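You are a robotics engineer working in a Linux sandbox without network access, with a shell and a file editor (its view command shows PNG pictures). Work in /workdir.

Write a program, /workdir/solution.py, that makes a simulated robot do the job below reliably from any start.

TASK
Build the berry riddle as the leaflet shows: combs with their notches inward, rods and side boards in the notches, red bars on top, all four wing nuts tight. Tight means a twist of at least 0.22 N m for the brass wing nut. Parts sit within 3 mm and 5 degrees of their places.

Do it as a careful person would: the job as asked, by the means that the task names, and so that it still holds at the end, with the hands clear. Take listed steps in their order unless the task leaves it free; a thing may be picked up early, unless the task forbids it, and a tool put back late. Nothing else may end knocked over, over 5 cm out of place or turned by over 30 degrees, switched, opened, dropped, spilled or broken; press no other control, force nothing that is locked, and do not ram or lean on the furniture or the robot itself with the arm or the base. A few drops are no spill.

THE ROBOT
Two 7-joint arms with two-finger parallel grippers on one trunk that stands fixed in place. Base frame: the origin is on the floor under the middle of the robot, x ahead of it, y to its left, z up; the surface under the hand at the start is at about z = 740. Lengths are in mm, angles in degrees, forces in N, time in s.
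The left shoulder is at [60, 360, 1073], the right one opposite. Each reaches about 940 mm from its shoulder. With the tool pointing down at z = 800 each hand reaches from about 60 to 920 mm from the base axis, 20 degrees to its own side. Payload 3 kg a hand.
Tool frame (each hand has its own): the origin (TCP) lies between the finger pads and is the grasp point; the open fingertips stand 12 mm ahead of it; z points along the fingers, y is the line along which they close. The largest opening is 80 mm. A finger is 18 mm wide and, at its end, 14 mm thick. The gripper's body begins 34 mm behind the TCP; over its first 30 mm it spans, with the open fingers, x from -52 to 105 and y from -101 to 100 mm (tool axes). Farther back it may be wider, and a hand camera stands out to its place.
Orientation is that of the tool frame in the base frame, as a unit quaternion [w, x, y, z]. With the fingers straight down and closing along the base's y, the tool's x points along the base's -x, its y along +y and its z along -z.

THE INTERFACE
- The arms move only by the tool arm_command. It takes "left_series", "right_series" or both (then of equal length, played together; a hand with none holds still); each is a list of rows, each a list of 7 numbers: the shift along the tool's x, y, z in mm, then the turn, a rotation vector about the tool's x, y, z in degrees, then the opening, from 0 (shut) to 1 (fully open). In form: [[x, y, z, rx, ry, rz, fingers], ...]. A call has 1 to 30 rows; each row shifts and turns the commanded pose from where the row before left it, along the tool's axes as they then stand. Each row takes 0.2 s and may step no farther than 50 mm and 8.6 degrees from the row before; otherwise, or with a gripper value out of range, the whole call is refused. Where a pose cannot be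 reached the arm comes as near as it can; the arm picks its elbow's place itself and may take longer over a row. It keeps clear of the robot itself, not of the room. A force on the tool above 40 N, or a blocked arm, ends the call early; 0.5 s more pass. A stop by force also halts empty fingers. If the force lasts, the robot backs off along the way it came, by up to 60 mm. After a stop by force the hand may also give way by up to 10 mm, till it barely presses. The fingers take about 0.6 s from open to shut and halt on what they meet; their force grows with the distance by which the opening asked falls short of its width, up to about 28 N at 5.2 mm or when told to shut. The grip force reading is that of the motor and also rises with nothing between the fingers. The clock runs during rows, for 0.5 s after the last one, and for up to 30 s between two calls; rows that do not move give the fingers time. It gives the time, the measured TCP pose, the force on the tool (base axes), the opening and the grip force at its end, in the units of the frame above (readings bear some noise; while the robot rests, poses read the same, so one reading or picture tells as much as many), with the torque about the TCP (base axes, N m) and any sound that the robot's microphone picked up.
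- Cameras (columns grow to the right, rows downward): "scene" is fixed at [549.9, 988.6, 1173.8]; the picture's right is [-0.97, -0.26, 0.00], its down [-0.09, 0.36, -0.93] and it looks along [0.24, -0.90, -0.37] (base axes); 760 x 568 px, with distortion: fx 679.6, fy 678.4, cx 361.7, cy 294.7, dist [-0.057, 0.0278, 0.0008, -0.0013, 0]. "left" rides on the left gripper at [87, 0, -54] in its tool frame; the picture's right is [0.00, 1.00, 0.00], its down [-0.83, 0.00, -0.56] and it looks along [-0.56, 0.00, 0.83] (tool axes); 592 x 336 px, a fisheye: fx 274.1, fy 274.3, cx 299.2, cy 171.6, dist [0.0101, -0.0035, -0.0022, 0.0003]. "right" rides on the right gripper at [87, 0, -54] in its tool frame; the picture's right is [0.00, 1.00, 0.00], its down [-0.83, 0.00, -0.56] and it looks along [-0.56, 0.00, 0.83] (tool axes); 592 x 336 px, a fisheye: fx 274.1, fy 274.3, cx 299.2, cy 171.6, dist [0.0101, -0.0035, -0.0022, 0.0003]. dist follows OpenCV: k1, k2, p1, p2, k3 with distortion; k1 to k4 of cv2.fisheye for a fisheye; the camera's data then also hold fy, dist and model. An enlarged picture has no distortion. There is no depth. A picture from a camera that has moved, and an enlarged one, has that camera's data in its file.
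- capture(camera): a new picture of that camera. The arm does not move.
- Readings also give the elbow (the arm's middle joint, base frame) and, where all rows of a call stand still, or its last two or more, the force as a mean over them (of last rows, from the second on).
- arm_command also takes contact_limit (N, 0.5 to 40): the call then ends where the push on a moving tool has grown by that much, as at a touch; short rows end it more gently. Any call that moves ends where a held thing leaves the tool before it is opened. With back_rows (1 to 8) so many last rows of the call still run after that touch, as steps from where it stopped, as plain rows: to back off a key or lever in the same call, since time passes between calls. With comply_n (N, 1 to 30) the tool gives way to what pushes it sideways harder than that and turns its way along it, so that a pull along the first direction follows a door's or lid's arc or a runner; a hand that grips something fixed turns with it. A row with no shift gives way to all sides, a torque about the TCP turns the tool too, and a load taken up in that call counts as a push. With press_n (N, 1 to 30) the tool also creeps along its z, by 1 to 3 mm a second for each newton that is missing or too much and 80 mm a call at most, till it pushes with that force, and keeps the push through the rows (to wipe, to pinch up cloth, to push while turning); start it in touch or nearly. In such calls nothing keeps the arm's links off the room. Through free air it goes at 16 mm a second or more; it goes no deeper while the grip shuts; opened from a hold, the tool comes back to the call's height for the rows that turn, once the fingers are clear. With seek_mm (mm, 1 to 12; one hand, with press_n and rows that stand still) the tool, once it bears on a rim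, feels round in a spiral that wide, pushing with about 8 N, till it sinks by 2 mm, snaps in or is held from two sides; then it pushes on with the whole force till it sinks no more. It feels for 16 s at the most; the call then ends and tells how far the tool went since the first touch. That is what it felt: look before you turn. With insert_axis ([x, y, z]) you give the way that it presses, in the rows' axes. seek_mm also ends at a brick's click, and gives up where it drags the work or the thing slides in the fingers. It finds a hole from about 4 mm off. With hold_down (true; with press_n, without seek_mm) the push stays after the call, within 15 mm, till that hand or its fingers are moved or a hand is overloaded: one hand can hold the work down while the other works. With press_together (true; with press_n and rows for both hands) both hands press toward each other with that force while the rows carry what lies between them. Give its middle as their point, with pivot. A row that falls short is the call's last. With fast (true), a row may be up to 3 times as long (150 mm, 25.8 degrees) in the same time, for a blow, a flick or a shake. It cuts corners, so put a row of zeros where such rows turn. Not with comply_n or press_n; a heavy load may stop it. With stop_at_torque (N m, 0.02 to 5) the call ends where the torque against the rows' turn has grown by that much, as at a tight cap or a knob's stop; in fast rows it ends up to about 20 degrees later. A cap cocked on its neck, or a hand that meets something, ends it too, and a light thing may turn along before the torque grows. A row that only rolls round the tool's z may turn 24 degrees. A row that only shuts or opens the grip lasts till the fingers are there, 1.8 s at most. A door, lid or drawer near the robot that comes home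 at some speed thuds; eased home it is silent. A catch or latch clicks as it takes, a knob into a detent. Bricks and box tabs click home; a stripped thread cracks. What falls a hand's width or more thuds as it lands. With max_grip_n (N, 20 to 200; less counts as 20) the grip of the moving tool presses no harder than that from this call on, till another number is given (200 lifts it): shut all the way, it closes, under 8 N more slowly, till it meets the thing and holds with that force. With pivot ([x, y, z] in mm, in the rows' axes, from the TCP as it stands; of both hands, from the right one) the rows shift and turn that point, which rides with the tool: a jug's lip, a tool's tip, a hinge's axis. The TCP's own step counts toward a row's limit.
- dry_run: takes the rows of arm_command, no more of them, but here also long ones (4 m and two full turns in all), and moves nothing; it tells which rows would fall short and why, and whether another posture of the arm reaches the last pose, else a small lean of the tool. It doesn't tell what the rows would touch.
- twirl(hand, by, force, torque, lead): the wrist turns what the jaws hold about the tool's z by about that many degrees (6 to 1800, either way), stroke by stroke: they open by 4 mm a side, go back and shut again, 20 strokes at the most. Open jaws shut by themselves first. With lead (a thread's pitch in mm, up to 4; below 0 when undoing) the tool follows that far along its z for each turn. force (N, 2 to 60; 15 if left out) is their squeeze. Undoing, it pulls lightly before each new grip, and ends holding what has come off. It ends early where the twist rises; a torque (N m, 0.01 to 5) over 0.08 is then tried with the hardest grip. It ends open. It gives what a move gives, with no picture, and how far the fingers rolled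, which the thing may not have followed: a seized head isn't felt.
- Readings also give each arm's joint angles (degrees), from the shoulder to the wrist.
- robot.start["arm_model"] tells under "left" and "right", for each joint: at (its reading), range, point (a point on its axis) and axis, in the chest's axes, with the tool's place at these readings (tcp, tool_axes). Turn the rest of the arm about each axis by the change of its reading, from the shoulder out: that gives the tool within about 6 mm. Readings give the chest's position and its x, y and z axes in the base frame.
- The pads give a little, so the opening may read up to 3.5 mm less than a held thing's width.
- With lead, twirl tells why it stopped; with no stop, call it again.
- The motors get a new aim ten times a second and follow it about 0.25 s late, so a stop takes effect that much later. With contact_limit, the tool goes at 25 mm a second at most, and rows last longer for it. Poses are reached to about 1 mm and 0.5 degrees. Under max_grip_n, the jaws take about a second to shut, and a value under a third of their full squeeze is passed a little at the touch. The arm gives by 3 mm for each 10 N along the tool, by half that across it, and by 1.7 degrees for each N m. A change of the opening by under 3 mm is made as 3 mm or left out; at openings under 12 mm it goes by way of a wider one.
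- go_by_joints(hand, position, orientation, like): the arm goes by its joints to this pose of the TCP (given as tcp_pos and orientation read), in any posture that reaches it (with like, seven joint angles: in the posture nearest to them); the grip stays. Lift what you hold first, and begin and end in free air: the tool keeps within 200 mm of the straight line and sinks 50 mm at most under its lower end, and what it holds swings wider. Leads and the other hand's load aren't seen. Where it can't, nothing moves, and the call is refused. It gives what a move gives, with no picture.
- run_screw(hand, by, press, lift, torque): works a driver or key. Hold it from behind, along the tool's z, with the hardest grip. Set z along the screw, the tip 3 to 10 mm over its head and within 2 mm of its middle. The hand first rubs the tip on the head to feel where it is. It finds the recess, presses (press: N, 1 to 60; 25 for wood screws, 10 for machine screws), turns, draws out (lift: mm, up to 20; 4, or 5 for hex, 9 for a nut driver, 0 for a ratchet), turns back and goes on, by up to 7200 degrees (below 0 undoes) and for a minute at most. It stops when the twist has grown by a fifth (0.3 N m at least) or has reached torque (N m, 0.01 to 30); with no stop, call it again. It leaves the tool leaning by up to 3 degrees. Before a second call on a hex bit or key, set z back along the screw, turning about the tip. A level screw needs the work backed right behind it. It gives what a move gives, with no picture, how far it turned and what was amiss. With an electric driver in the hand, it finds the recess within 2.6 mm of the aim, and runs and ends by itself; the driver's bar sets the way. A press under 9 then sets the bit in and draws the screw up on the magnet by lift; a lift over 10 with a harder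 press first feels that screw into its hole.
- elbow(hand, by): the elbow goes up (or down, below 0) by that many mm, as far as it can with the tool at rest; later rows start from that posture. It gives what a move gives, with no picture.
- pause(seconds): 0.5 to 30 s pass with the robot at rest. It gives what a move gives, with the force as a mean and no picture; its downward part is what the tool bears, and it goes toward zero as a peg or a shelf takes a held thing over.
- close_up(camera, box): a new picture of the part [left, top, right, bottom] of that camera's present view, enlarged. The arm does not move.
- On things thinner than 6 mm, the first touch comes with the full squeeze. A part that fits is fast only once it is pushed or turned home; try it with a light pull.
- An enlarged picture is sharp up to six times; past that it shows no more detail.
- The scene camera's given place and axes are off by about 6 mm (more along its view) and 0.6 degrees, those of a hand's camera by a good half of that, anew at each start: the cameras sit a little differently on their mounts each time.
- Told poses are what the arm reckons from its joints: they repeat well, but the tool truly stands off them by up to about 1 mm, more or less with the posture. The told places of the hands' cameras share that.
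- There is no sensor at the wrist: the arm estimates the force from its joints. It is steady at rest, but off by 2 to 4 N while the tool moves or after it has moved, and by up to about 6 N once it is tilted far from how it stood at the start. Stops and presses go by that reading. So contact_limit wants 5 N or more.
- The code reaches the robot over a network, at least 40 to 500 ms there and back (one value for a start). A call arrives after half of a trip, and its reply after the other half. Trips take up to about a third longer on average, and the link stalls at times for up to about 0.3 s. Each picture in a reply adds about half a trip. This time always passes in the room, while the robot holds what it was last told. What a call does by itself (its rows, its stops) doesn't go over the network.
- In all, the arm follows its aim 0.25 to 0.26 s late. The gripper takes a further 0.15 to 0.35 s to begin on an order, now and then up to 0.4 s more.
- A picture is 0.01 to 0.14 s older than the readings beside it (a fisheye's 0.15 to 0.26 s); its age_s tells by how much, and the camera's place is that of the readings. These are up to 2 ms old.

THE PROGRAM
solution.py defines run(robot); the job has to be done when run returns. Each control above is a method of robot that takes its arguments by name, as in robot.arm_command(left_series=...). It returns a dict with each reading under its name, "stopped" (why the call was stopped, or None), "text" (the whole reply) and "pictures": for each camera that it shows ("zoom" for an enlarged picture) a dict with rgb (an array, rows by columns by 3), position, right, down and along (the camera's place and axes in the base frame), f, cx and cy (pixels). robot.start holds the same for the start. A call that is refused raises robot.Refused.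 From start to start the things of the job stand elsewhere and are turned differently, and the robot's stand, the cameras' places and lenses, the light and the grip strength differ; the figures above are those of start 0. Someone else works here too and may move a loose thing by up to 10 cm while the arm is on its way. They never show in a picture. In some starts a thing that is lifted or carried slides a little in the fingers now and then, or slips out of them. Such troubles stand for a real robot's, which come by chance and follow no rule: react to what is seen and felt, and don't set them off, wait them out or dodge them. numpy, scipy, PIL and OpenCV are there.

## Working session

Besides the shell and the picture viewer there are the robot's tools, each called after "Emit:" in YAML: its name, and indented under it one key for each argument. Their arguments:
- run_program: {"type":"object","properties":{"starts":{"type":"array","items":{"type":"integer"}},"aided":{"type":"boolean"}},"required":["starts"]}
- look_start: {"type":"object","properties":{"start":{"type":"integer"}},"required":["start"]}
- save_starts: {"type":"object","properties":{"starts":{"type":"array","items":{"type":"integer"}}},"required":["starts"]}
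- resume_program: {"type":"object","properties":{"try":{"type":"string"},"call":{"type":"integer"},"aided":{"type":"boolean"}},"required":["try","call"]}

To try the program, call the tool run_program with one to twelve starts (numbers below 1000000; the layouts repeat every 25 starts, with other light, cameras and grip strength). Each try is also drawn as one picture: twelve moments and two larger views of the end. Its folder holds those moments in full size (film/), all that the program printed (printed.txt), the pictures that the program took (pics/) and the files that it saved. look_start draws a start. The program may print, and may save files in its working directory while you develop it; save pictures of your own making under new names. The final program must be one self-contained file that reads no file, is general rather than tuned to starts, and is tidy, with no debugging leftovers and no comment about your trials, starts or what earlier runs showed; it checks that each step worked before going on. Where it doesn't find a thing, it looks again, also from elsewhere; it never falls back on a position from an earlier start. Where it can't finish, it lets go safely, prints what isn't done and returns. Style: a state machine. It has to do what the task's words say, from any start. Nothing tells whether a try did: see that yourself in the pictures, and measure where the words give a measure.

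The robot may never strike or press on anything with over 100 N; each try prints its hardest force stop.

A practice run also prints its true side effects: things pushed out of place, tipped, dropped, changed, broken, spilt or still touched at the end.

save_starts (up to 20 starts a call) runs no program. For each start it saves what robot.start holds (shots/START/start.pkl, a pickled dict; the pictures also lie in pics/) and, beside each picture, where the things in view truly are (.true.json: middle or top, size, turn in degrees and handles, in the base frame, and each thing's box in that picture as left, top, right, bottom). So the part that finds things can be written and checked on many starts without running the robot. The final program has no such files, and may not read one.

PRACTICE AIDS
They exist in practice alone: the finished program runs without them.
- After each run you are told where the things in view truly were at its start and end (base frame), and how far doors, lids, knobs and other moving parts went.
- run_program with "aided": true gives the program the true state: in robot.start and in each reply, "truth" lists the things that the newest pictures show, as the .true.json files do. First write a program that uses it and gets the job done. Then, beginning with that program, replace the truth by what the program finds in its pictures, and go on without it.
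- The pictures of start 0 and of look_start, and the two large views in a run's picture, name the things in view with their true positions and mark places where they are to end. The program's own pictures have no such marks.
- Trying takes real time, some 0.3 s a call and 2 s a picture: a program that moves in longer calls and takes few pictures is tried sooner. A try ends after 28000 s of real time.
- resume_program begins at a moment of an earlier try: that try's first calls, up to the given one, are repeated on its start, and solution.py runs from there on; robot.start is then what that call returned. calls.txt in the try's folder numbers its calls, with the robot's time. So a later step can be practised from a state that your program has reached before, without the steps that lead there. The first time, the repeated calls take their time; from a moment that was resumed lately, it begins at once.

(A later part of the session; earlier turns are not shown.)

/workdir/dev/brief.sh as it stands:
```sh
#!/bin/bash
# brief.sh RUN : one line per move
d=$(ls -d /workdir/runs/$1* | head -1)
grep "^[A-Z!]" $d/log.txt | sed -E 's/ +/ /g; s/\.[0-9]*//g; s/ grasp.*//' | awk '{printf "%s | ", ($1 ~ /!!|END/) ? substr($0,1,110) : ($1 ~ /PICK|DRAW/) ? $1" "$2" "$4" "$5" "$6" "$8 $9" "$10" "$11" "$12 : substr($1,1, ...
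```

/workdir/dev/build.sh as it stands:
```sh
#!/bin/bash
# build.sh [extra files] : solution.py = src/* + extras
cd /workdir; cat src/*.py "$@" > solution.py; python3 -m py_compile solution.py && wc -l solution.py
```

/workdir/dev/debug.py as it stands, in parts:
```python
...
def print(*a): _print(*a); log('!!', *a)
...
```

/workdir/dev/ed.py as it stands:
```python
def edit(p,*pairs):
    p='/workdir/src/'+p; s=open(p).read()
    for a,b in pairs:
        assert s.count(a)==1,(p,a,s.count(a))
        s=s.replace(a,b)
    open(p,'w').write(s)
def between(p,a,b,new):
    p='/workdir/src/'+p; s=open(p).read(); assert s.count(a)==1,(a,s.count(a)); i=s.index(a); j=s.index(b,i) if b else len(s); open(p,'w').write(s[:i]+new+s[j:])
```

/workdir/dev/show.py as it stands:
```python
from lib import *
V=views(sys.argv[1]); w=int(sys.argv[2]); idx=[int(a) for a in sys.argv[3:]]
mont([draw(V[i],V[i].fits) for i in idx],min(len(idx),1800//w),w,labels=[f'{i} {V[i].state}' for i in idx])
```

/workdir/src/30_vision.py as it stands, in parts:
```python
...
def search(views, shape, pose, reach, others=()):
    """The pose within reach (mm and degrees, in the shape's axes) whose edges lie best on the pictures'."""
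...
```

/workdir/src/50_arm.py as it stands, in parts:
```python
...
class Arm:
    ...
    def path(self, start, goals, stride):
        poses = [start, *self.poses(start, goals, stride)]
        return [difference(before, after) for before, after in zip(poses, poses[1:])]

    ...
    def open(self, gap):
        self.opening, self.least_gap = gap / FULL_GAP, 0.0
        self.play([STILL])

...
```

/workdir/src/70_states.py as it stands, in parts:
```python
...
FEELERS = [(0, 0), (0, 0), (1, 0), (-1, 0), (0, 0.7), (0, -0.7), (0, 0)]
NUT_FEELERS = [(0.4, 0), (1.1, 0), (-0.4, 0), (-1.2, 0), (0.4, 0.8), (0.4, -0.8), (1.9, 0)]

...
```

View /workdir/runs/034_start90/film.png

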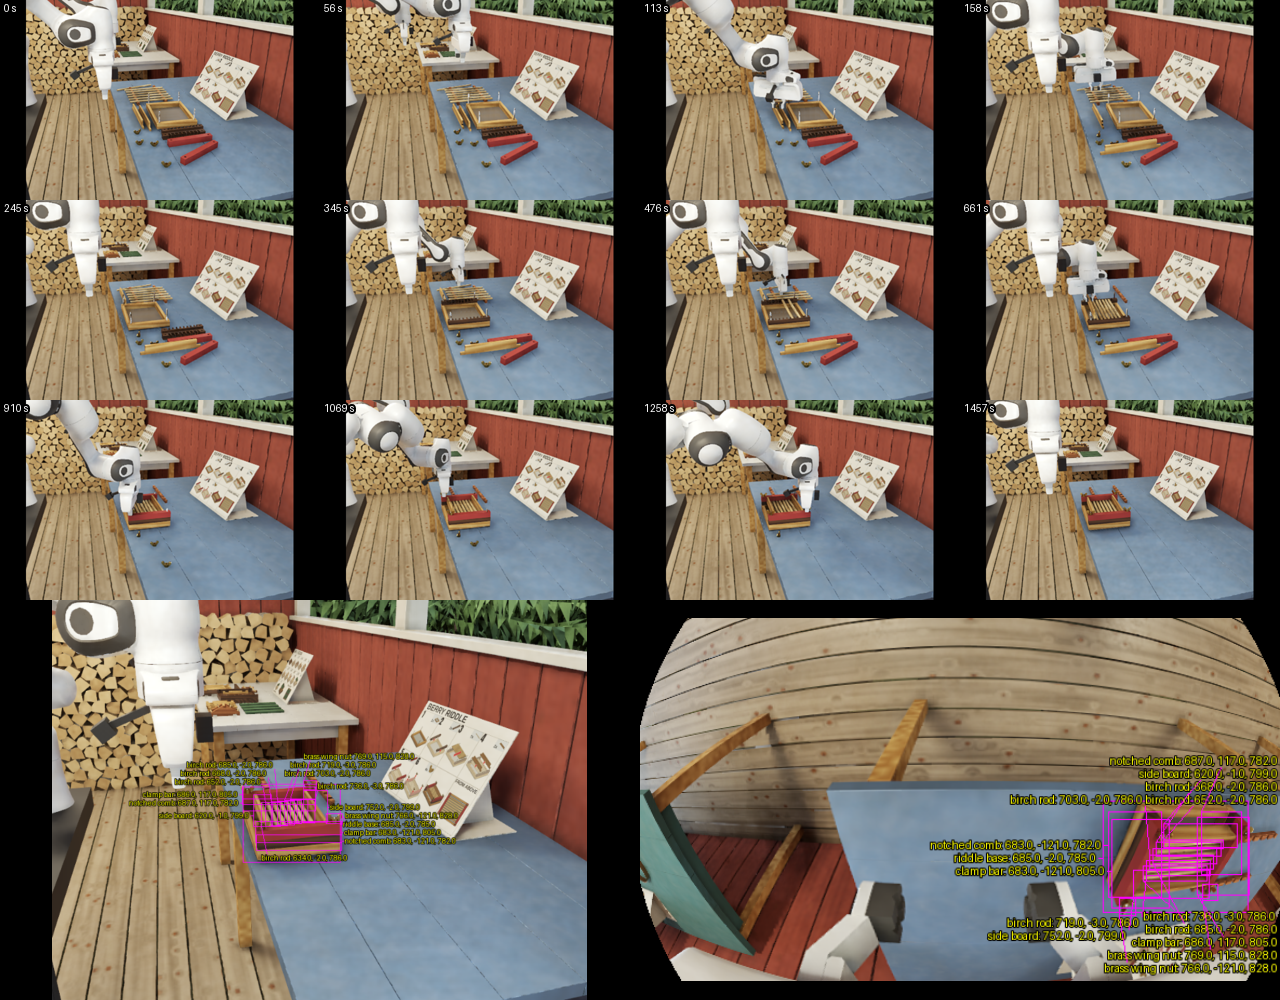

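```bash
cd /workdir && sed -n 14,50p runs/034_start90/log.txt | cut -c1-220; sed -n 40,52p runs/034_start90/calls.txt | cut -c1-260; ./py dev/show.py 034_start90 600 15 16 17 >/dev/null
```

```text
    fit v10 base s0.97 n599 [ 0.32  6.9  -1.33  0.47 -0.06 -0.01]
SURVEY c22 t48 r58
    fit v11 riddle s0.84 n939 [ 0.06  0.23 -0.   -0.    0.    0.2 ]
    found 17 bar 819 -384 740 y26 t0; bar 817 -288 740 y2 t0; comb 811 -231 740 y179 t0; comb 822 -185 740 y-0 t0; rod 771 388 758 y0 t0; rod 771 347 758 y-0 t0; rod 771 304 758 y-0 t0; rod 771 183 758 y-0 t0; rod 771 26
CHOOSE c31 t68 r156
PICK c31 t68 r173 right nut at [ 621.75 -158.71  740.     17.21    0.  ] to [ 620. -184.  740.   60.    0.] grasp [ 0.   0.  13.6] gap 28.500000001078778 short 0 roll 0
    fit v15 nut s0.94 n90 [-0.14  0.41 -0.35 -0.01 -0.1   0.44]
    refine v15 nut s0.94 n91 [-0.17 -0.   -0.   -0.   -0.   -0.01]
    fit v16 nut s0.83 n114 [ 0.39  0.   -0.35  0.15 -0.16  0.1 ]
    refine v16 nut s0.82 n115 [-0.3  -0.03 -0.    0.   -0.    0.04]
    align [-0.28 -0.71 -0.38 -0.11 -0.02  0.17] -> [-0.28 -0.71 -0.38 -0.11 -0.02  0.17] 0
    sink 44.8 [-0.66 -0.55  0.42 -0.07 -0.03  0.17] F [1.6 0.4 0.5]
    shut 16.5 -> 15.6
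    fit v17 nut s0.75 n83 [-0.55  0.19  0.09  0.57  0.35  0.2 ]
PARK c42 t110 r191
    fit v18 nut s0.78 n85 [-0.48  0.12  0.33  1.01 -0.   -1.37]
    sink 48.4 [-0.47 -0.39 -0.49  0.14  0.08 -0.13] F [2.4 1.1 2.4]
    stop c47 stopped in row 1 (right hand): the force on the tool passed its limit at 40 N (the readings are from after the stop); the commanded pose is now the measured one
    fit v19 nut s0.91 n116 [ 1.39 -0.81 -1.   -0.12  0.05  0.07]
    refine v19 nut s0.89 n114 [-0.43  0.03 -0.   -0.    0.   -0.05]
CHOOSE c50 t122 r203
PICK c50 t122 r204 right board at [681.52 -28.37 740.01  90.72   0.  ] to [ 720. -328.  740.    0.    0.] grasp [-38.    0.   33.5] gap 14.00000002091506 short 0 roll 0
    fit v20 board s1.00 n292 [ 0.12  0.36 -0.11 -0.16  0.08 -0.49]
    refine v20 board s1.00 n299 [ 0.01  0.11 -0.   -0.    0.    0.01]
    fit v21 board s0.98 n243 [-0.11 -0.11  0.35 -0.07  0.06 -0.01]
    refine v21 board s0.98 n245 [ 0.34  0.06  0.   -0.   -0.    0.01]
    align [ 0.1  -0.43 -0.2  -0.08 -0.24  0.08] -> [ 0.1  -0.43 -0.2  -0.08 -0.24  0.08] 0
    sink 32.2 [ 0.27 -0.41 -0.5  -0.08 -0.24  0.04] F [ 2.7 -0.9  0. ]
    shut 8.0 -> 7.5
    fit v22 board s0.97 n147 [-1.02 -0.09  1.52 -0.2   0.62 -0.16]
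PARK c60 t136 r216
    fit v23 board s0.97 n151 [-0.01 -0.02 -0.52  0.05  0.19  0.  ]
    stop c64 stopped in row 12 (right hand): the force on the tool changed by as much as was asked; the commanded pose now lies on the row's line, as far along as the tool got
    sink 48.4 [-0.93 -0.02 -1.8  -0.11 -0.11  0.  ] F [0.1 1.5 0.1]
    fit v24 board s1.00 n313 [ 1.65 -0.01  0.38 -0.03  0.02 -0.22]
    refine v24 board s1.00 n313 [ 0.06  0.02  0.   -0.   -0.    0.  ]
CHOOSE c68 t150 r226
40 108.0 s arm_command
41 109.9 s arm_command
42 110.0 s close_up
43 112.7 s arm_command
44 112.8 s close_up
45 114.5 s arm_command
46 117.8 s arm_command
47 118.8 s arm_command
48 120.1 s arm_command
49 122.0 s arm_command
50 122.1 s close_up
51 125.3 s arm_command
52 125.4 s close_up
```

View /tmp/a.png

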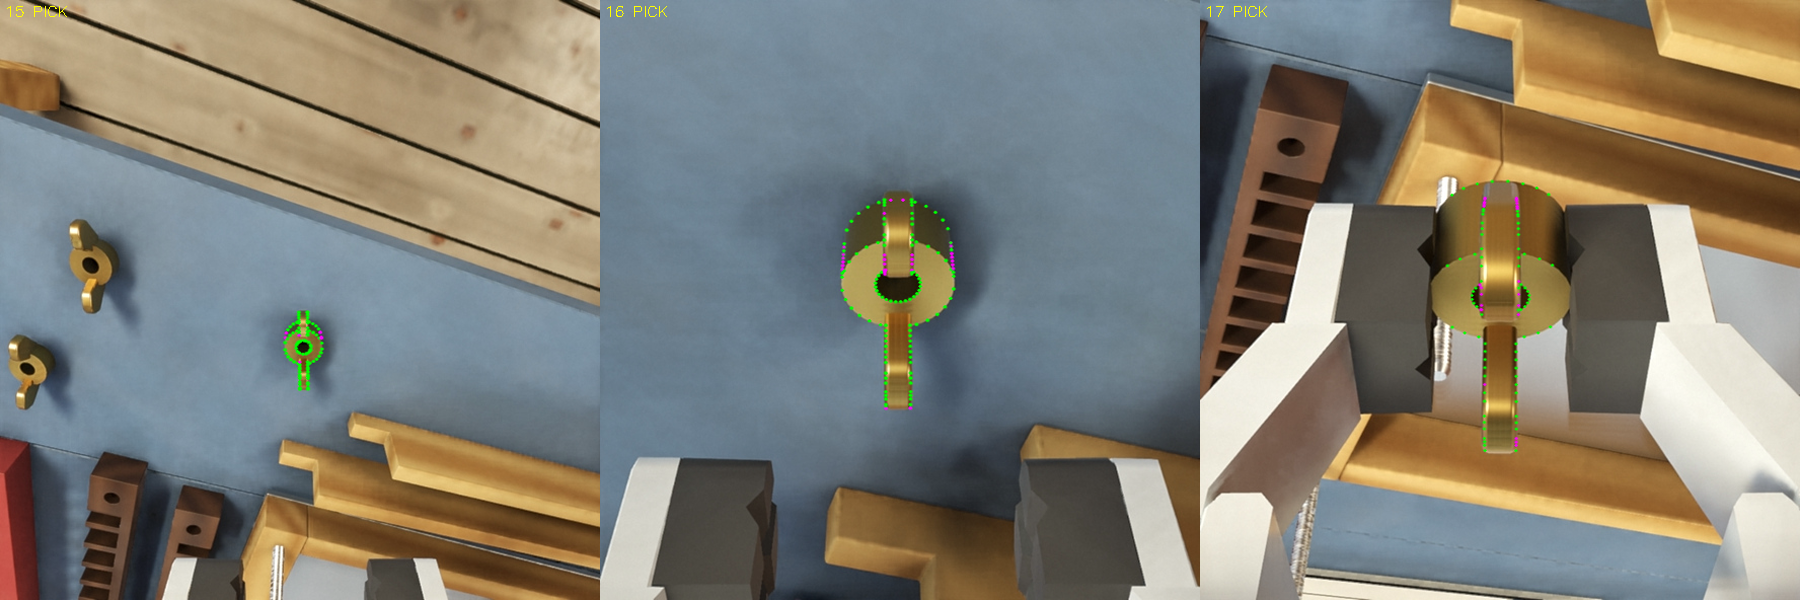

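```bash
cd /workdir && grep -B3 "passed its limit" runs/0[23]*/log.txt | cut -c1-200 | grep -v "^--" | tail -60; ./py dev/show.py 034_start90 600 18 19 >/dev/null
```

```text
runs/026_start43/log.txt-    sink 15.4 [ -1.24  -0.22 -18.4    0.03   0.04   0.12] F [ 0.3 -0.2  0.2]
runs/026_start43/log.txt-    fit v45 comb s0.60 n109 [-0.71  0.05 -0.71 -0.13  1.91  0.08]
runs/026_start43/log.txt-    fit v45 comb s0.60 n109 [-0.76  0.03 -0.71 -0.15  1.95  0.08]
runs/026_start43/log.txt:    stop c141 stopped in row 2 (right hand): the force on the tool passed its limit at 40 N (the readings are from after the stop); the commanded pose is now the measured one
runs/026_start43/log.txt:!! PARK: the right hand was stopped: stopped in row 2 (right hand): the force on the tool passed its limit at 40 N (the readings are from after the stop); the commanded pose i
runs/034_start90/log.txt-PARK c42 t110 r191
runs/034_start90/log.txt-    fit v18 nut s0.78 n85 [-0.48  0.12  0.33  1.01 -0.   -1.37]
runs/034_start90/log.txt-    sink 48.4 [-0.47 -0.39 -0.49  0.14  0.08 -0.13] F [2.4 1.1 2.4]
runs/034_start90/log.txt:    stop c47 stopped in row 1 (right hand): the force on the tool passed its limit at 40 N (the readings are from after the stop); the commanded pose is now the measured one
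```

View /tmp/a.png

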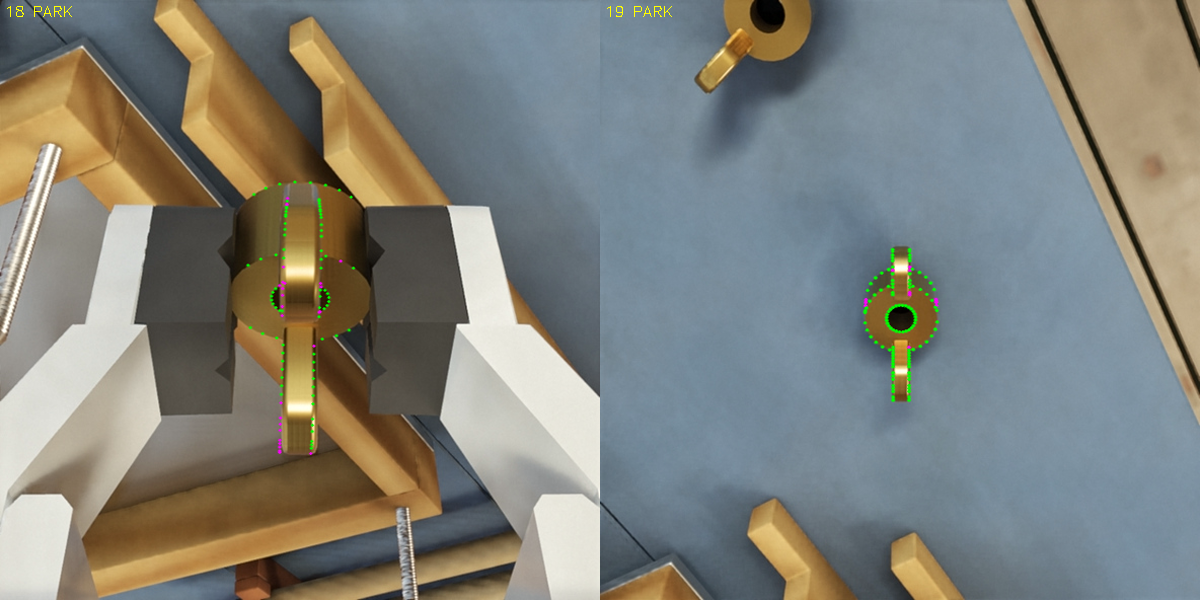

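```bash
cd /workdir && for s in 81 82 87 88; do dev/brief.sh 034_start$s | grep -A1 'not where' | cut -c1-130; done; echo; for r in runs/034_*; do echo $r $(grep "opened: twist" $r/log.txt | awk '{printf "%.2f ", $3-$5}'); done; ./py dev/nutstat.py $(cd runs; ls -d 032_* 033_* 034_*) 2>&1 > /tmp/ns.txt; python3 - <<'E'
import re,collections
B=collections.defaultdict(lambda:[0,0])
for l in open('/tmp/ns.txt'):
    m=re.search(r'(OK|BAD) +(\d) miss \[ *(\S+) +(\S+) *\]',l)
    if m and int(m[2])<2: B[round(float(m[3])/0.4)*0.4][m[1]=='OK']+=1
for k in sorted(B): print('%.1f'%k,B[k])
E
cat dev/chaos.py
```

```text
PICK c669 r1240 right nut [704 -211 740 9 | !! PICK: the nut is not where it was | RECc674 | CHEc675 | SURc679 | CHOc690 | 
PICK c690 r1273 right nut [695 -286 740 9 | PARc701 | CHOc709 | 
PICK c89 r253 right comb [814 -200 740 0 | !! PICK: the comb is not where it was | RECc94 | SURc95 | CHOc104 | 
PICK c104 r337 right comb [814 -254 740 -179 | APPc115 | AIMc117 | ENTc120 | SEAc122 | CHEc127 | CHOc131 | 
PICK c132 r397 right comb [797 -188 740 2 | !! PICK: the comb is not where it was | RECc137 | SURc138 | CHOc147 | 
PICK c147 r438 right comb [866 -151 740 3 | APPc158 | AIMc160 | ENTc163 | SEAc165 | CHEc170 | CHOc174 | 
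PICK c204 r460 left rod [773471 746 3 0 | !! PICK: the rod is not where it was | RECc209 | CHEc210 | SURc216 | CHOc225 | 
PICK c225 r664 left rod [761386 758 0 0 | APPc236 | AIMc238 | ENTc246 | SEAc248 | CHEc251 | CHOc255 | 

runs/034_start79 0.49 0.60 0.65 0.67
runs/034_start80 0.60 0.49 0.55 0.40
runs/034_start81 0.44 0.52 0.41 0.66
runs/034_start82 0.37 0.42 0.40 0.37
runs/034_start83 0.50 0.60 0.39 0.62
runs/034_start84 0.39 0.35 0.67 0.62
runs/034_start85 0.45 0.38 0.44 0.60
runs/034_start86 0.30 0.75 0.36 0.45 0.64
runs/034_start87 0.51 0.48 0.49 0.55
runs/034_start88 0.54 0.55 0.55 0.59
runs/034_start89 0.29 0.61 0.37 0.27 0.49 0.69
runs/034_start90 0.54 0.41 0.56 0.46
-0.8 [2, 0]
-0.4 [7, 7]
0.0 [10, 31]
0.4 [5, 35]
0.8 [3, 16]
1.2 [0, 6]
1.6 [0, 1]
# dev only: lets go of the carried part at a random moment of the lift or the carry
CHAOS = dict(comb=0.25, rod=0.15, board=0.2, bar=0.4, nut=0.45); CHAOS_MAX = 6
_play = Arm.play; _pick = Job.pick
def _pick2(self):
    _G.setdefault('rng', np.random.default_rng(int(abs(self.bench.base.pose[0, 3]) * 1000 + _time.time()) % 2 ** 31)); r = _G['rng']; _G['drop'] = None
    if not self.move.part.astray and _G.get('drops', 0) < CHAOS_MAX and r.random() < CHAOS[self.move.part.shape.name]: _G['drop'] = int(r.integers(4, 16) if r.random() < 0.6 else r.integers(16, 30))
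    return _pick(self)
Job.pick = _pick2
def _play2(self, steps, **k):
    if _G.get('drop') is not None and self.least_gap and _G['state'] in ('PICK', 'APPROACH', 'PARK', 'AIM') and not k:
        n = _G['drop']
        if n >= len(steps) - 1: _G['drop'] = max(0, n - len(steps))
        else:
            _G['drop'] = None; _G['drops'] = _G.get('drops', 0) + 1; self.least_gap = 0.0
            _play(self, steps[:max(0, n - 3)]); self.opening = (self.gap + 8) / 80
            _play(self, steps[max(0, n - 3):n + 1]); self.opening = 0; _play(self, [STILL]); log('    CHAOS', _G['job'].move.part.shape.name, _p(self.pose))
            raise Setback(f"the part has slipped out of the {self.name} hand")
    return _play(self, steps, **k)
Arm.play = _play2
```

```bash
cd /workdir && python3 - <<'E'
import sys; sys.path.insert(0,'dev')
from ed import *
edit('70_states.py',('NUT_FEELERS = [(0.4, 0), (1.1, 0), (-0.4, 0), (-1.2, 0), (0.4, 0.8), (0.4, -0.8), (1.9, 0)]','NUT_FEELERS = [(0.75, 0), (1.4, 0), (0, 0), (0.75, 0.8), (0.75, -0.8), (-0.8, 0), (2.1, 0)]'))
E
sed -i 's/CHAOS_MAX = 6/CHAOS_MAX = 4/' dev/chaos.py; dev/build.sh dev/debug.py dev/chaos.py
```

```text
2472 solution.py
```

Emit:
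run_program:
  starts: [91,92,93,94,95,96,97,98,99]
  aided: true

```text
start 91: the program ran to its end; ended at 1632 s after 887 calls; force stops 0; side effects: none; picture: runs/035_start91/film.png
truly, at the start (base frame, mm): riddle base middle [812.0, 3.0, 785.0], turned -90.0 degrees; birch rod middle [785.0, 475.0, 746.0], turned 6.0 degrees; birch rod middle [770.0, 388.0, 758.0], turned 0.0 degrees; birch rod middle [770.0, 347.0, 758.0], turned 0.0 degrees; birch rod middle [770.0, 304.0, 758.0], turned 0.0 degrees; birch rod middle [770.0, 263.0, 758.0], turned 0.0 degrees; birch rod middle [770.0, 222.0, 758.0], turned 0.0 degrees; birch rod middle [770.0, 183.0, 758.0], turned 0.0 degrees; notched comb middle [809.0, -175.0, 750.0], turned -79.0 degrees; side board middle [591.0, -46.0, 759.0], turned -90.0 degrees; clamp bar middle [842.0, -311.0, 753.0], turned -89.0 degrees; notched comb middle [797.0, -249.0, 750.0], turned 80.0 degrees; side board middle [660.0, 18.0, 759.0], turned -100.0 degrees; clamp bar middle [799.0, -359.0, 753.0], turned -87.0 degrees; brass wing nut middle [672.0, -183.0, 750.0], turned 12.0 degrees; brass wing nut middle [617.0, -234.0, 750.0], turned -21.0 degrees
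truly, at the end (base frame, mm): riddle base middle [681.0, 5.0, 785.0], turned -90.0 degrees; birch rod middle [699.0, 5.0, 786.0], turned -90.0 degrees; birch rod middle [733.0, 4.0, 786.0], turned -90.0 degrees; birch rod middle [665.0, 5.0, 786.0], turned -90.0 degrees; birch rod middle [631.0, 4.0, 786.0], turned -90.0 degrees; birch rod middle [716.0, 4.0, 786.0], turned -90.0 degrees; birch rod middle [682.0, 4.0, 786.0], turned 90.0 degrees; birch rod middle [648.0, 5.0, 786.0], turned 90.0 degrees; notched comb middle [682.0, -114.0, 782.0], turned -90.0 degrees; side board middle [748.0, 6.0, 799.0], turned -90.0 degrees; clamp bar middle [680.0, -114.0, 805.0], turned -90.0 degrees; notched comb middle [683.0, 123.0, 782.0], turned 90.0 degrees; side board middle [616.0, 6.0, 799.0], turned -90.0 degrees; clamp bar middle [682.0, 123.0, 805.0], turned -90.0 degrees; brass wing nut middle [765.0, 122.0, 828.0], turned 135.0 degrees; brass wing nut middle [764.0, -114.0, 828.0], turned -77.0 degrees
PICK: the comb is not where it was
APPROACH: the part has slipped out of the left hand
APPROACH: the part has slipped out of the right hand
APPROACH: the part has slipped out of the right hand
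PICK: the part has slipped out of the right hand

start 92: the program ran to its end; ended at 1748 s after 817 calls; force stops 0; side effects: none; picture: runs/035_start92/film.png
truly, at the start (base frame, mm): riddle base middle [809.0, -3.0, 785.0], turned -84.0 degrees; birch rod middle [886.0, 466.0, 746.0], turned -12.0 degrees; birch rod middle [770.0, 388.0, 758.0], turned 0.0 degrees; birch rod middle [770.0, 347.0, 758.0], turned 0.0 degrees; birch rod middle [774.0, 305.0, 758.0], turned 1.0 degrees; birch rod middle [770.0, 263.0, 758.0], turned 0.0 degrees; birch rod middle [770.0, 222.0, 758.0], turned 0.0 degrees; birch rod middle [770.0, 183.0, 758.0], turned 0.0 degrees; notched comb middle [842.0, -197.0, 750.0], turned -89.0 degrees; side board middle [635.0, -19.0, 759.0], turned -88.0 degrees; clamp bar middle [862.0, -291.0, 753.0], turned -86.0 degrees; notched comb middle [820.0, -241.0, 750.0], turned 90.0 degrees; side board middle [670.0, 13.0, 759.0], turned -93.0 degrees; clamp bar middle [853.0, -394.0, 753.0], turned -76.0 degrees; brass wing nut middle [666.0, -208.0, 750.0], turned -13.0 degrees; brass wing nut middle [722.0, -343.0, 750.0], turned 20.0 degrees
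truly, at the end (base frame, mm): riddle base middle [682.0, 0.0, 785.0], turned -91.0 degrees; birch rod middle [648.0, 0.0, 786.0], turned -91.0 degrees; birch rod middle [733.0, -1.0, 786.0], turned -91.0 degrees; birch rod middle [699.0, -1.0, 786.0], turned -91.0 degrees; birch rod middle [665.0, 0.0, 786.0], turned -91.0 degrees; birch rod middle [630.0, 0.0, 786.0], turned -91.0 degrees; birch rod middle [681.0, 0.0, 786.0], turned 89.0 degrees; birch rod middle [715.0, -1.0, 786.0], turned 89.0 degrees; notched comb middle [680.0, -119.0, 782.0], turned -91.0 degrees; side board middle [748.0, 0.0, 799.0], turned -91.0 degrees; clamp bar middle [683.0, 119.0, 805.0], turned -91.0 degrees; notched comb middle [683.0, 119.0, 782.0], turned 89.0 degrees; side board middle [616.0, 0.0, 799.0], turned -91.0 degrees; clamp bar middle [680.0, -119.0, 805.0], turned -91.0 degrees; brass wing nut middle [766.0, 117.0, 828.0], turned -6.0 degrees; brass wing nut middle [600.0, 119.0, 828.0], turned 0.0 degrees
PICK: the part has slipped out of the right hand
APPROACH: the part has slipped out of the right hand
APPROACH: the part has slipped out of the right hand

start 93: the program ran to its end; ended at 1870 s after 999 calls; force stops 2, the hardest at 40 N; side effects: none; picture: runs/035_start93/film.png
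truly, at the start (base frame, mm): riddle base middle [849.0, 1.0, 785.0], turned -83.0 degrees; birch rod middle [802.0, 479.0, 746.0], turned 4.0 degrees; birch rod middle [770.0, 388.0, 758.0], turned 0.0 degrees; birch rod middle [770.0, 347.0, 758.0], turned 0.0 degrees; birch rod middle [770.0, 304.0, 758.0], turned 0.0 degrees; birch rod middle [770.0, 263.0, 758.0], turned 0.0 degrees; birch rod middle [785.0, 223.0, 758.0], turned 0.0 degrees; birch rod middle [770.0, 183.0, 758.0], turned 0.0 degrees; notched comb middle [796.0, -176.0, 750.0], turned -90.0 degrees; side board middle [620.0, 22.0, 759.0], turned -81.0 degrees; clamp bar middle [844.0, -312.0, 753.0], turned -90.0 degrees; notched comb middle [881.0, -262.0, 750.0], turned 84.0 degrees; side board middle [674.0, 20.0, 759.0], turned -93.0 degrees; clamp bar middle [827.0, -375.0, 753.0], turned -86.0 degrees; brass wing nut middle [730.0, -237.0, 750.0], turned -28.0 degrees; brass wing nut middle [643.0, -257.0, 750.0], turned -14.0 degrees
truly, at the end (base frame, mm): riddle base middle [678.0, 18.0, 785.0], turned -91.0 degrees; birch rod middle [661.0, 18.0, 786.0], turned -91.0 degrees; birch rod middle [729.0, 17.0, 786.0], turned -91.0 degrees; birch rod middle [695.0, 17.0, 786.0], turned -91.0 degrees; birch rod middle [627.0, 18.0, 786.0], turned -91.0 degrees; birch rod middle [712.0, 18.0, 786.0], turned -91.0 degrees; birch rod middle [644.0, 18.0, 786.0], turned 89.0 degrees; birch rod middle [678.0, 18.0, 786.0], turned 89.0 degrees; notched comb middle [676.0, -101.0, 782.0], turned -91.0 degrees; side board middle [612.0, 18.0, 799.0], turned -91.0 degrees; clamp bar middle [680.0, 136.0, 805.0], turned -91.0 degrees; notched comb middle [680.0, 137.0, 782.0], turned 89.0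 degrees; side board middle [744.0, 17.0, 799.0], turned -91.0 degrees; clamp bar middle [678.0, -101.0, 805.0], turned -91.0 degrees; brass wing nut middle [762.0, 135.0, 828.0], turned 136.0 degrees; brass wing nut middle [760.0, -101.0, 828.0], turned -56.0 degrees
PARK: the part has slipped out of the left hand
DRAW_BASE: the right hand was stopped: stopped in row 12 (right hand): the force on the tool passed its limit at 40 N (the readings are from after the stop); the commanded pose is now the measured one
PICK: the part has slipped out of the left hand
PICK: the part has slipped out of the left hand
PICK: the part has slipped out of the left hand
APPROACH: the part has slipped out of the right hand

start 94: the program ran to its end; ended at 2553 s after 1132 calls; force stops 0; side effects: none; picture: runs/035_start94/film.png
truly, at the start (base frame, mm): riddle base middle [841.0, -4.0, 785.0], turned -85.0 degrees; birch rod middle [780.0, 480.0, 746.0], turned 0.0 degrees; birch rod middle [770.0, 388.0, 758.0], turned 0.0 degrees; birch rod middle [770.0, 347.0, 758.0], turned 0.0 degrees; birch rod middle [770.0, 304.0, 758.0], turned 0.0 degrees; birch rod middle [770.0, 263.0, 758.0], turned 0.0 degrees; birch rod middle [770.0, 222.0, 758.0], turned 0.0 degrees; birch rod middle [762.0, 182.0, 758.0], turned 0.0 degrees; notched comb middle [811.0, -193.0, 750.0], turned -85.0 degrees; side board middle [618.0, 16.0, 759.0], turned -85.0 degrees; clamp bar middle [816.0, -286.0, 753.0], turned -93.0 degrees; notched comb middle [820.0, -241.0, 750.0], turned 90.0 degrees; side board middle [668.0, -4.0, 759.0], turned -90.0 degrees; clamp bar middle [934.0, -359.0, 753.0], turned -98.0 degrees; brass wing nut middle [624.0, -220.0, 750.0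], turned -35.0 degrees; brass wing nut middle [634.0, -278.0, 750.0], turned -3.0 degrees
truly, at the end (base frame, mm): riddle base middle [692.0, -6.0, 785.0], turned -96.0 degrees; birch rod middle [742.0, -13.0, 786.0], turned -97.0 degrees; birch rod middle [709.0, -9.0, 786.0], turned -97.0 degrees; birch rod middle [675.0, -5.0, 786.0], turned -97.0 degrees; birch rod middle [641.0, -1.0, 786.0], turned -97.0 degrees; birch rod middle [725.0, -11.0, 786.0], turned -97.0 degrees; birch rod middle [692.0, -7.0, 786.0], turned 83.0 degrees; birch rod middle [658.0, -3.0, 786.0], turned 83.0 degrees; notched comb middle [677.0, -124.0, 782.0], turned -96.0 degrees; side board middle [626.0, 1.0, 799.0], turned -97.0 degrees; clamp bar middle [677.0, -124.0, 805.0], turned -96.0 degrees; notched comb middle [706.0, 111.0, 782.0], turned 83.0 degrees; side board middle [757.0, -14.0, 799.0], turned -97.0 degrees; clamp bar middle [706.0, 111.0, 805.0], turned 83.0 degrees; brass wing nut middle [787.0, 101.0, 828.0], turned -179.0 degrees; brass wing nut middle [623.0, 120.0, 828.0], turned -29.0 degrees
PARK: the part has slipped out of the right hand
APPROACH: the part has slipped out of the right hand
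PICK: the board lies otherwise than it seemed to
APPROACH: the part has slipped out of the right hand
APPROACH: the part has slipped out of the right hand
PICK: the comb is not where it was
CHECK: a bar does not lie home
CHECK: the riddle is not where it was

start 95: the program ran to its end; ended at 1856 s after 858 calls; force stops 0; side effects: none; picture: runs/035_start95/film.png
truly, at the start (base frame, mm): riddle base middle [825.0, -9.0, 785.0], turned -81.0 degrees; birch rod middle [710.0, 468.0, 746.0], turned 22.0 degrees; birch rod middle [770.0, 388.0, 758.0], turned 0.0 degrees; birch rod middle [770.0, 347.0, 758.0], turned 0.0 degrees; birch rod middle [770.0, 304.0, 758.0], turned 0.0 degrees; birch rod middle [770.0, 263.0, 758.0], turned 0.0 degrees; birch rod middle [770.0, 222.0, 758.0], turned 0.0 degrees; birch rod middle [770.0, 183.0, 758.0], turned 0.0 degrees; notched comb middle [824.0, -187.0, 750.0], turned -93.0 degrees; side board middle [644.0, -19.0, 759.0], turned -86.0 degrees; clamp bar middle [822.0, -298.0, 753.0], turned -95.0 degrees; notched comb middle [806.0, -233.0, 750.0], turned 92.0 degrees; side board middle [678.0, -30.0, 759.0], turned -90.0 degrees; clamp bar middle [829.0, -398.0, 753.0], turned -98.0 degrees; brass wing nut middle [643.0, -192.0, 750.0], turned 6.0 degrees; brass wing nut middle [649.0, -237.0, 750.0], turned -21.0 degrees
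truly, at the end (base frame, mm): riddle base middle [680.0, -2.0, 785.0], turned -90.0 degrees; birch rod middle [714.0, -2.0, 786.0], turned 90.0 degrees; birch rod middle [730.0, -2.0, 786.0], turned -90.0 degrees; birch rod middle [696.0, -2.0, 786.0], turned -90.0 degrees; birch rod middle [662.0, -2.0, 786.0], turned -90.0 degrees; birch rod middle [628.0, -1.0, 786.0], turned -90.0 degrees; birch rod middle [645.0, -1.0, 786.0], turned 90.0 degrees; birch rod middle [680.0, -2.0, 786.0], turned 90.0 degrees; notched comb middle [680.0, 117.0, 782.0], turned 90.0 degrees; side board middle [745.0, -2.0, 799.0], turned -90.0 degrees; clamp bar middle [680.0, -120.0, 805.0], turned -91.0 degrees; notched comb middle [679.0, -121.0, 782.0], turned -90.0 degrees; side board middle [614.0, 0.0, 799.0], turned -90.0 degrees; clamp bar middle [681.0, 117.0, 805.0], turned -90.0 degrees; brass wing nut middle [764.0, 116.0, 828.0], turned -46.0 degrees; brass wing nut middle [763.0, -120.0, 828.0], turned -59.0 degrees
APPROACH: the part has slipped out of the right hand
APPROACH: the part has slipped out of the right hand
PICK: the part has slipped out of the left hand
APPROACH: the part has slipped out of the right hand

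start 96: the program ran to its end; ended at 660 s after 297 calls; force stops 0; side effects: none; picture: runs/035_start96/film.png
truly, at the start (base frame, mm): riddle base middle [864.0, 12.0, 785.0], turned -100.0 degrees; birch rod middle [771.0, 477.0, 746.0], turned 2.0 degrees; birch rod middle [770.0, 388.0, 758.0], turned 0.0 degrees; birch rod middle [770.0, 347.0, 758.0], turned 0.0 degrees; birch rod middle [770.0, 304.0, 758.0], turned 0.0 degrees; birch rod middle [770.0, 263.0, 758.0], turned 0.0 degrees; birch rod middle [770.0, 222.0, 758.0], turned 0.0 degrees; birch rod middle [770.0, 183.0, 758.0], turned 0.0 degrees; notched comb middle [808.0, -185.0, 750.0], turned -88.0 degrees; side board middle [650.0, -49.0, 759.0], turned -88.0 degrees; clamp bar middle [846.0, -295.0, 753.0], turned -93.0 degrees; notched comb middle [836.0, -235.0, 750.0], turned 94.0 degrees; side board middle [704.0, -5.0, 759.0], turned -83.0 degrees; clamp bar middle [828.0, -397.0, 753.0], turned -72.0 degrees; brass wing nut middle [627.0, -203.0, 750.0], turned -23.0 degrees; brass wing nut middle [683.0, -241.0, 750.0], turned -21.0 degrees
truly, at the end (base frame, mm): riddle base middle [683.0, 2.0, 785.0], turned -90.0 degrees; birch rod middle [734.0, 2.0, 786.0], turned -90.0 degrees; birch rod middle [776.0, 329.0, 764.0], turned -2.0 degrees; birch rod middle [770.0, 345.0, 758.0], turned 0.0 degrees; birch rod middle [751.0, 501.0, 746.0], turned 1.0 degrees; birch rod middle [770.0, 263.0, 758.0], turned 0.0 degrees; birch rod middle [770.0, 222.0, 758.0], turned 0.0 degrees; birch rod middle [770.0, 183.0, 758.0], turned 0.0 degrees; notched comb middle [683.0, -118.0, 782.0], turned -90.0 degrees; side board middle [731.0, -471.0, 759.0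], turned 180.0 degrees; clamp bar middle [846.0, -295.0, 753.0], turned -93.0 degrees; notched comb middle [682.0, 121.0, 782.0], turned 90.0 degrees; side board middle [820.0, -111.0, 759.0], turned -90.0 degrees; clamp bar middle [828.0, -397.0, 753.0], turned -72.0 degrees; brass wing nut middle [627.0, -203.0, 750.0], turned -23.0 degrees; brass wing nut middle [683.0, -241.0, 750.0], turned -21.0 degrees
APPROACH: the part has slipped out of the left hand
no way is found to fetch the next part
no way is found to fetch the next part
no way is found to fetch the next part
no way is found to fetch the next part
Not done: a rod is not in its place.
Not done: a rod is not in its place.
Not done: a rod is not in its place.
Not done: a rod is not in its place.
Not done: a rod is not in its place.
Not done: a rod is not in its place.
Not done: a board is not in its place.
Not done: a board is not in its place.
Not done: a bar is not in its place.
Not done: a bar is not in its place.
Not done: a nut is not in its place.
Not done: a nut is not in its place.
Not done: a nut is not in its place.
Not done: a nut is not in its place.

start 97: the program ran to its end; ended at 2152 s after 1028 calls; force stops 0; side effects: none; picture: runs/035_start97/film.png
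truly, at the start (base frame, mm): riddle base middle [840.0, 28.0, 785.0], turned -91.0 degrees; birch rod middle [813.0, 478.0, 746.0], turned -12.0 degrees; birch rod middle [770.0, 388.0, 758.0], turned 0.0 degrees; birch rod middle [770.0, 347.0, 758.0], turned 0.0 degrees; birch rod middle [770.0, 304.0, 758.0], turned 0.0 degrees; birch rod middle [770.0, 263.0, 758.0], turned 0.0 degrees; birch rod middle [770.0, 222.0, 758.0], turned 0.0 degrees; birch rod middle [770.0, 183.0, 758.0], turned 0.0 degrees; notched comb middle [823.0, -173.0, 750.0], turned -95.0 degrees; side board middle [602.0, -112.0, 759.0], turned -93.0 degrees; clamp bar middle [798.0, -310.0, 753.0], turned -90.0 degrees; notched comb middle [818.0, -260.0, 750.0], turned 88.0 degrees; side board middle [677.0, -52.0, 759.0], turned -84.0 degrees; clamp bar middle [863.0, -376.0, 753.0], turned -104.0 degrees; brass wing nut middle [663.0, -232.0, 750.0], turned -5.0 degrees; brass wing nut middle [628.0, -278.0, 750.0], turned 8.0 degrees
truly, at the end (base frame, mm): riddle base middle [682.0, 2.0, 785.0], turned -90.0 degrees; birch rod middle [732.0, 2.0, 786.0], turned -90.0 degrees; birch rod middle [698.0, 2.0, 786.0], turned -90.0 degrees; birch rod middle [716.0, 3.0, 786.0], turned -90.0 degrees; birch rod middle [681.0, 2.0, 786.0], turned -90.0 degrees; birch rod middle [648.0, 2.0, 786.0], turned -90.0 degrees; birch rod middle [631.0, 2.0, 786.0], turned 90.0 degrees; birch rod middle [665.0, 2.0, 786.0], turned 90.0 degrees; notched comb middle [682.0, -117.0, 782.0], turned -90.0 degrees; side board middle [748.0, 3.0, 799.0], turned -90.0 degrees; clamp bar middle [681.0, -116.0, 805.0], turned -90.0 degrees; notched comb middle [681.0, 121.0, 782.0], turned 90.0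 degrees; side board middle [616.0, 3.0, 799.0], turned -90.0 degrees; clamp bar middle [682.0, 121.0, 805.0], turned -90.0 degrees; brass wing nut middle [765.0, 120.0, 828.0], turned -9.0 degrees; brass wing nut middle [598.0, -115.0, 828.0], turned -12.0 degrees
APPROACH: the part has slipped out of the left hand
APPROACH: the part has slipped out of the left hand
PICK: the board lies otherwise than it seemed to
PICK: the board is not where it was
PICK: the part has slipped out of the left hand
PICK: the part has slipped out of the left hand
PICK: the left hand was stopped: stopped in row 6 (left hand): the force on the tool changed by as much as was asked; the commanded pose now lies on the row's line, as far along as the tool got
PICK: the fingers did not shut on the nut

start 98: the program ran to its end; ended at 1808 s after 942 calls; force stops 0; side effects: none; picture: runs/035_start98/film.png
truly, at the start (base frame, mm): riddle base middle [801.0, -6.0, 785.0], turned -91.0 degrees; birch rod middle [784.0, 479.0, 746.0], turned -2.0 degrees; birch rod middle [770.0, 388.0, 758.0], turned 0.0 degrees; birch rod middle [770.0, 347.0, 758.0], turned 0.0 degrees; birch rod middle [770.0, 304.0, 758.0], turned 0.0 degrees; birch rod middle [770.0, 263.0, 758.0], turned 0.0 degrees; birch rod middle [770.0, 222.0, 758.0], turned 0.0 degrees; birch rod middle [770.0, 183.0, 758.0], turned 0.0 degrees; notched comb middle [811.0, -191.0, 750.0], turned -94.0 degrees; side board middle [651.0, -58.0, 759.0], turned -91.0 degrees; clamp bar middle [878.0, -301.0, 753.0], turned -94.0 degrees; notched comb middle [796.0, -245.0, 750.0], turned 91.0 degrees; side board middle [678.0, -22.0, 759.0], turned -90.0 degrees; clamp bar middle [863.0, -366.0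, 753.0], turned -89.0 degrees; brass wing nut middle [646.0, -221.0, 750.0], turned -24.0 degrees; brass wing nut middle [722.0, -318.0, 750.0], turned -14.0 degrees
truly, at the end (base frame, mm): riddle base middle [679.0, 2.0, 785.0], turned -91.0 degrees; birch rod middle [729.0, 2.0, 786.0], turned -91.0 degrees; birch rod middle [695.0, 2.0, 786.0], turned -91.0 degrees; birch rod middle [661.0, 2.0, 786.0], turned -91.0 degrees; birch rod middle [627.0, 2.0, 786.0], turned -91.0 degrees; birch rod middle [712.0, 1.0, 786.0], turned -91.0 degrees; birch rod middle [644.0, 2.0, 786.0], turned -91.0 degrees; birch rod middle [678.0, 2.0, 786.0], turned 89.0 degrees; notched comb middle [676.0, -117.0, 782.0], turned -91.0 degrees; side board middle [612.0, 3.0, 799.0], turned -91.0 degrees; clamp bar middle [681.0, 121.0, 805.0], turned -91.0 degrees; notched comb middle [680.0, 121.0, 782.0], turned 89.0 degrees; side board middle [744.0, 1.0, 799.0], turned 89.0 degrees; clamp bar middle [676.0, -117.0, 805.0], turned -91.0 degrees; brass wing nut middle [764.0, 119.0, 828.0], turned 130.0 degrees; brass wing nut middle [760.0, -117.0, 828.0], turned -59.0 degrees
PICK: the comb is not where it was
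AIM: the part has slipped out of the left hand
APPROACH: the part has slipped out of the left hand
APPROACH: the part has slipped out of the left hand
APPROACH: the part has slipped out of the left hand

start 99: the program ran to its end; ended at 2296 s after 1007 calls; force stops 0; side effects: none; picture: runs/035_start99/film.png
truly, at the start (base frame, mm): riddle base middle [842.0, -17.0, 785.0], turned -89.0 degrees; birch rod middle [802.0, 481.0, 746.0], turned -11.0 degrees; birch rod middle [770.0, 388.0, 758.0], turned 0.0 degrees; birch rod middle [770.0, 347.0, 758.0], turned 0.0 degrees; birch rod middle [770.0, 304.0, 758.0], turned 0.0 degrees; birch rod middle [785.0, 263.0, 758.0], turned 0.0 degrees; birch rod middle [770.0, 222.0, 758.0], turned 0.0 degrees; birch rod middle [770.0, 183.0, 758.0], turned 0.0 degrees; notched comb middle [808.0, -181.0, 750.0], turned -91.0 degrees; side board middle [636.0, 16.0, 759.0], turned -84.0 degrees; clamp bar middle [886.0, -296.0, 753.0], turned -81.0 degrees; notched comb middle [833.0, -236.0, 750.0], turned 89.0 degrees; side board middle [699.0, -29.0, 759.0], turned -97.0 degrees; clamp bar middle [817.0, -397.0, 753.0], turned -69.0 degrees; brass wing nut middle [628.0, -204.0, 750.0], turned -8.0 degrees; brass wing nut middle [632.0, -159.0, 750.0], turned 18.0 degrees
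truly, at the end (base frame, mm): riddle base middle [680.0, -3.0, 785.0], turned -90.0 degrees; birch rod middle [731.0, -5.0, 786.0], turned -90.0 degrees; birch rod middle [697.0, -4.0, 786.0], turned -90.0 degrees; birch rod middle [663.0, -4.0, 786.0], turned -90.0 degrees; birch rod middle [629.0, -4.0, 786.0], turned -90.0 degrees; birch rod middle [714.0, -5.0, 786.0], turned -90.0 degrees; birch rod middle [646.0, -5.0, 786.0], turned 90.0 degrees; birch rod middle [680.0, -4.0, 786.0], turned 90.0 degrees; notched comb middle [680.0, -122.0, 782.0], turned -90.0 degrees; side board middle [614.0, -4.0, 799.0], turned -90.0 degrees; clamp bar middle [680.0, 115.0, 805.0], turned -90.0 degrees; notched comb middle [680.0, 114.0, 782.0], turned 90.0 degrees; side board middle [746.0, -4.0, 799.0], turned -90.0 degrees; clamp bar middle [680.0, -122.0, 805.0], turned -90.0 degrees; brass wing nut middle [762.0, -122.0, 828.0], turned -82.0 degrees; brass wing nut middle [596.0, -121.0, 828.0], turned -9.0 degrees
APPROACH: the part has slipped out of the right hand
APPROACH: the part has slipped out of the left hand
PICK: the part has slipped out of the left hand
APPROACH: the part has slipped out of the right hand
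```

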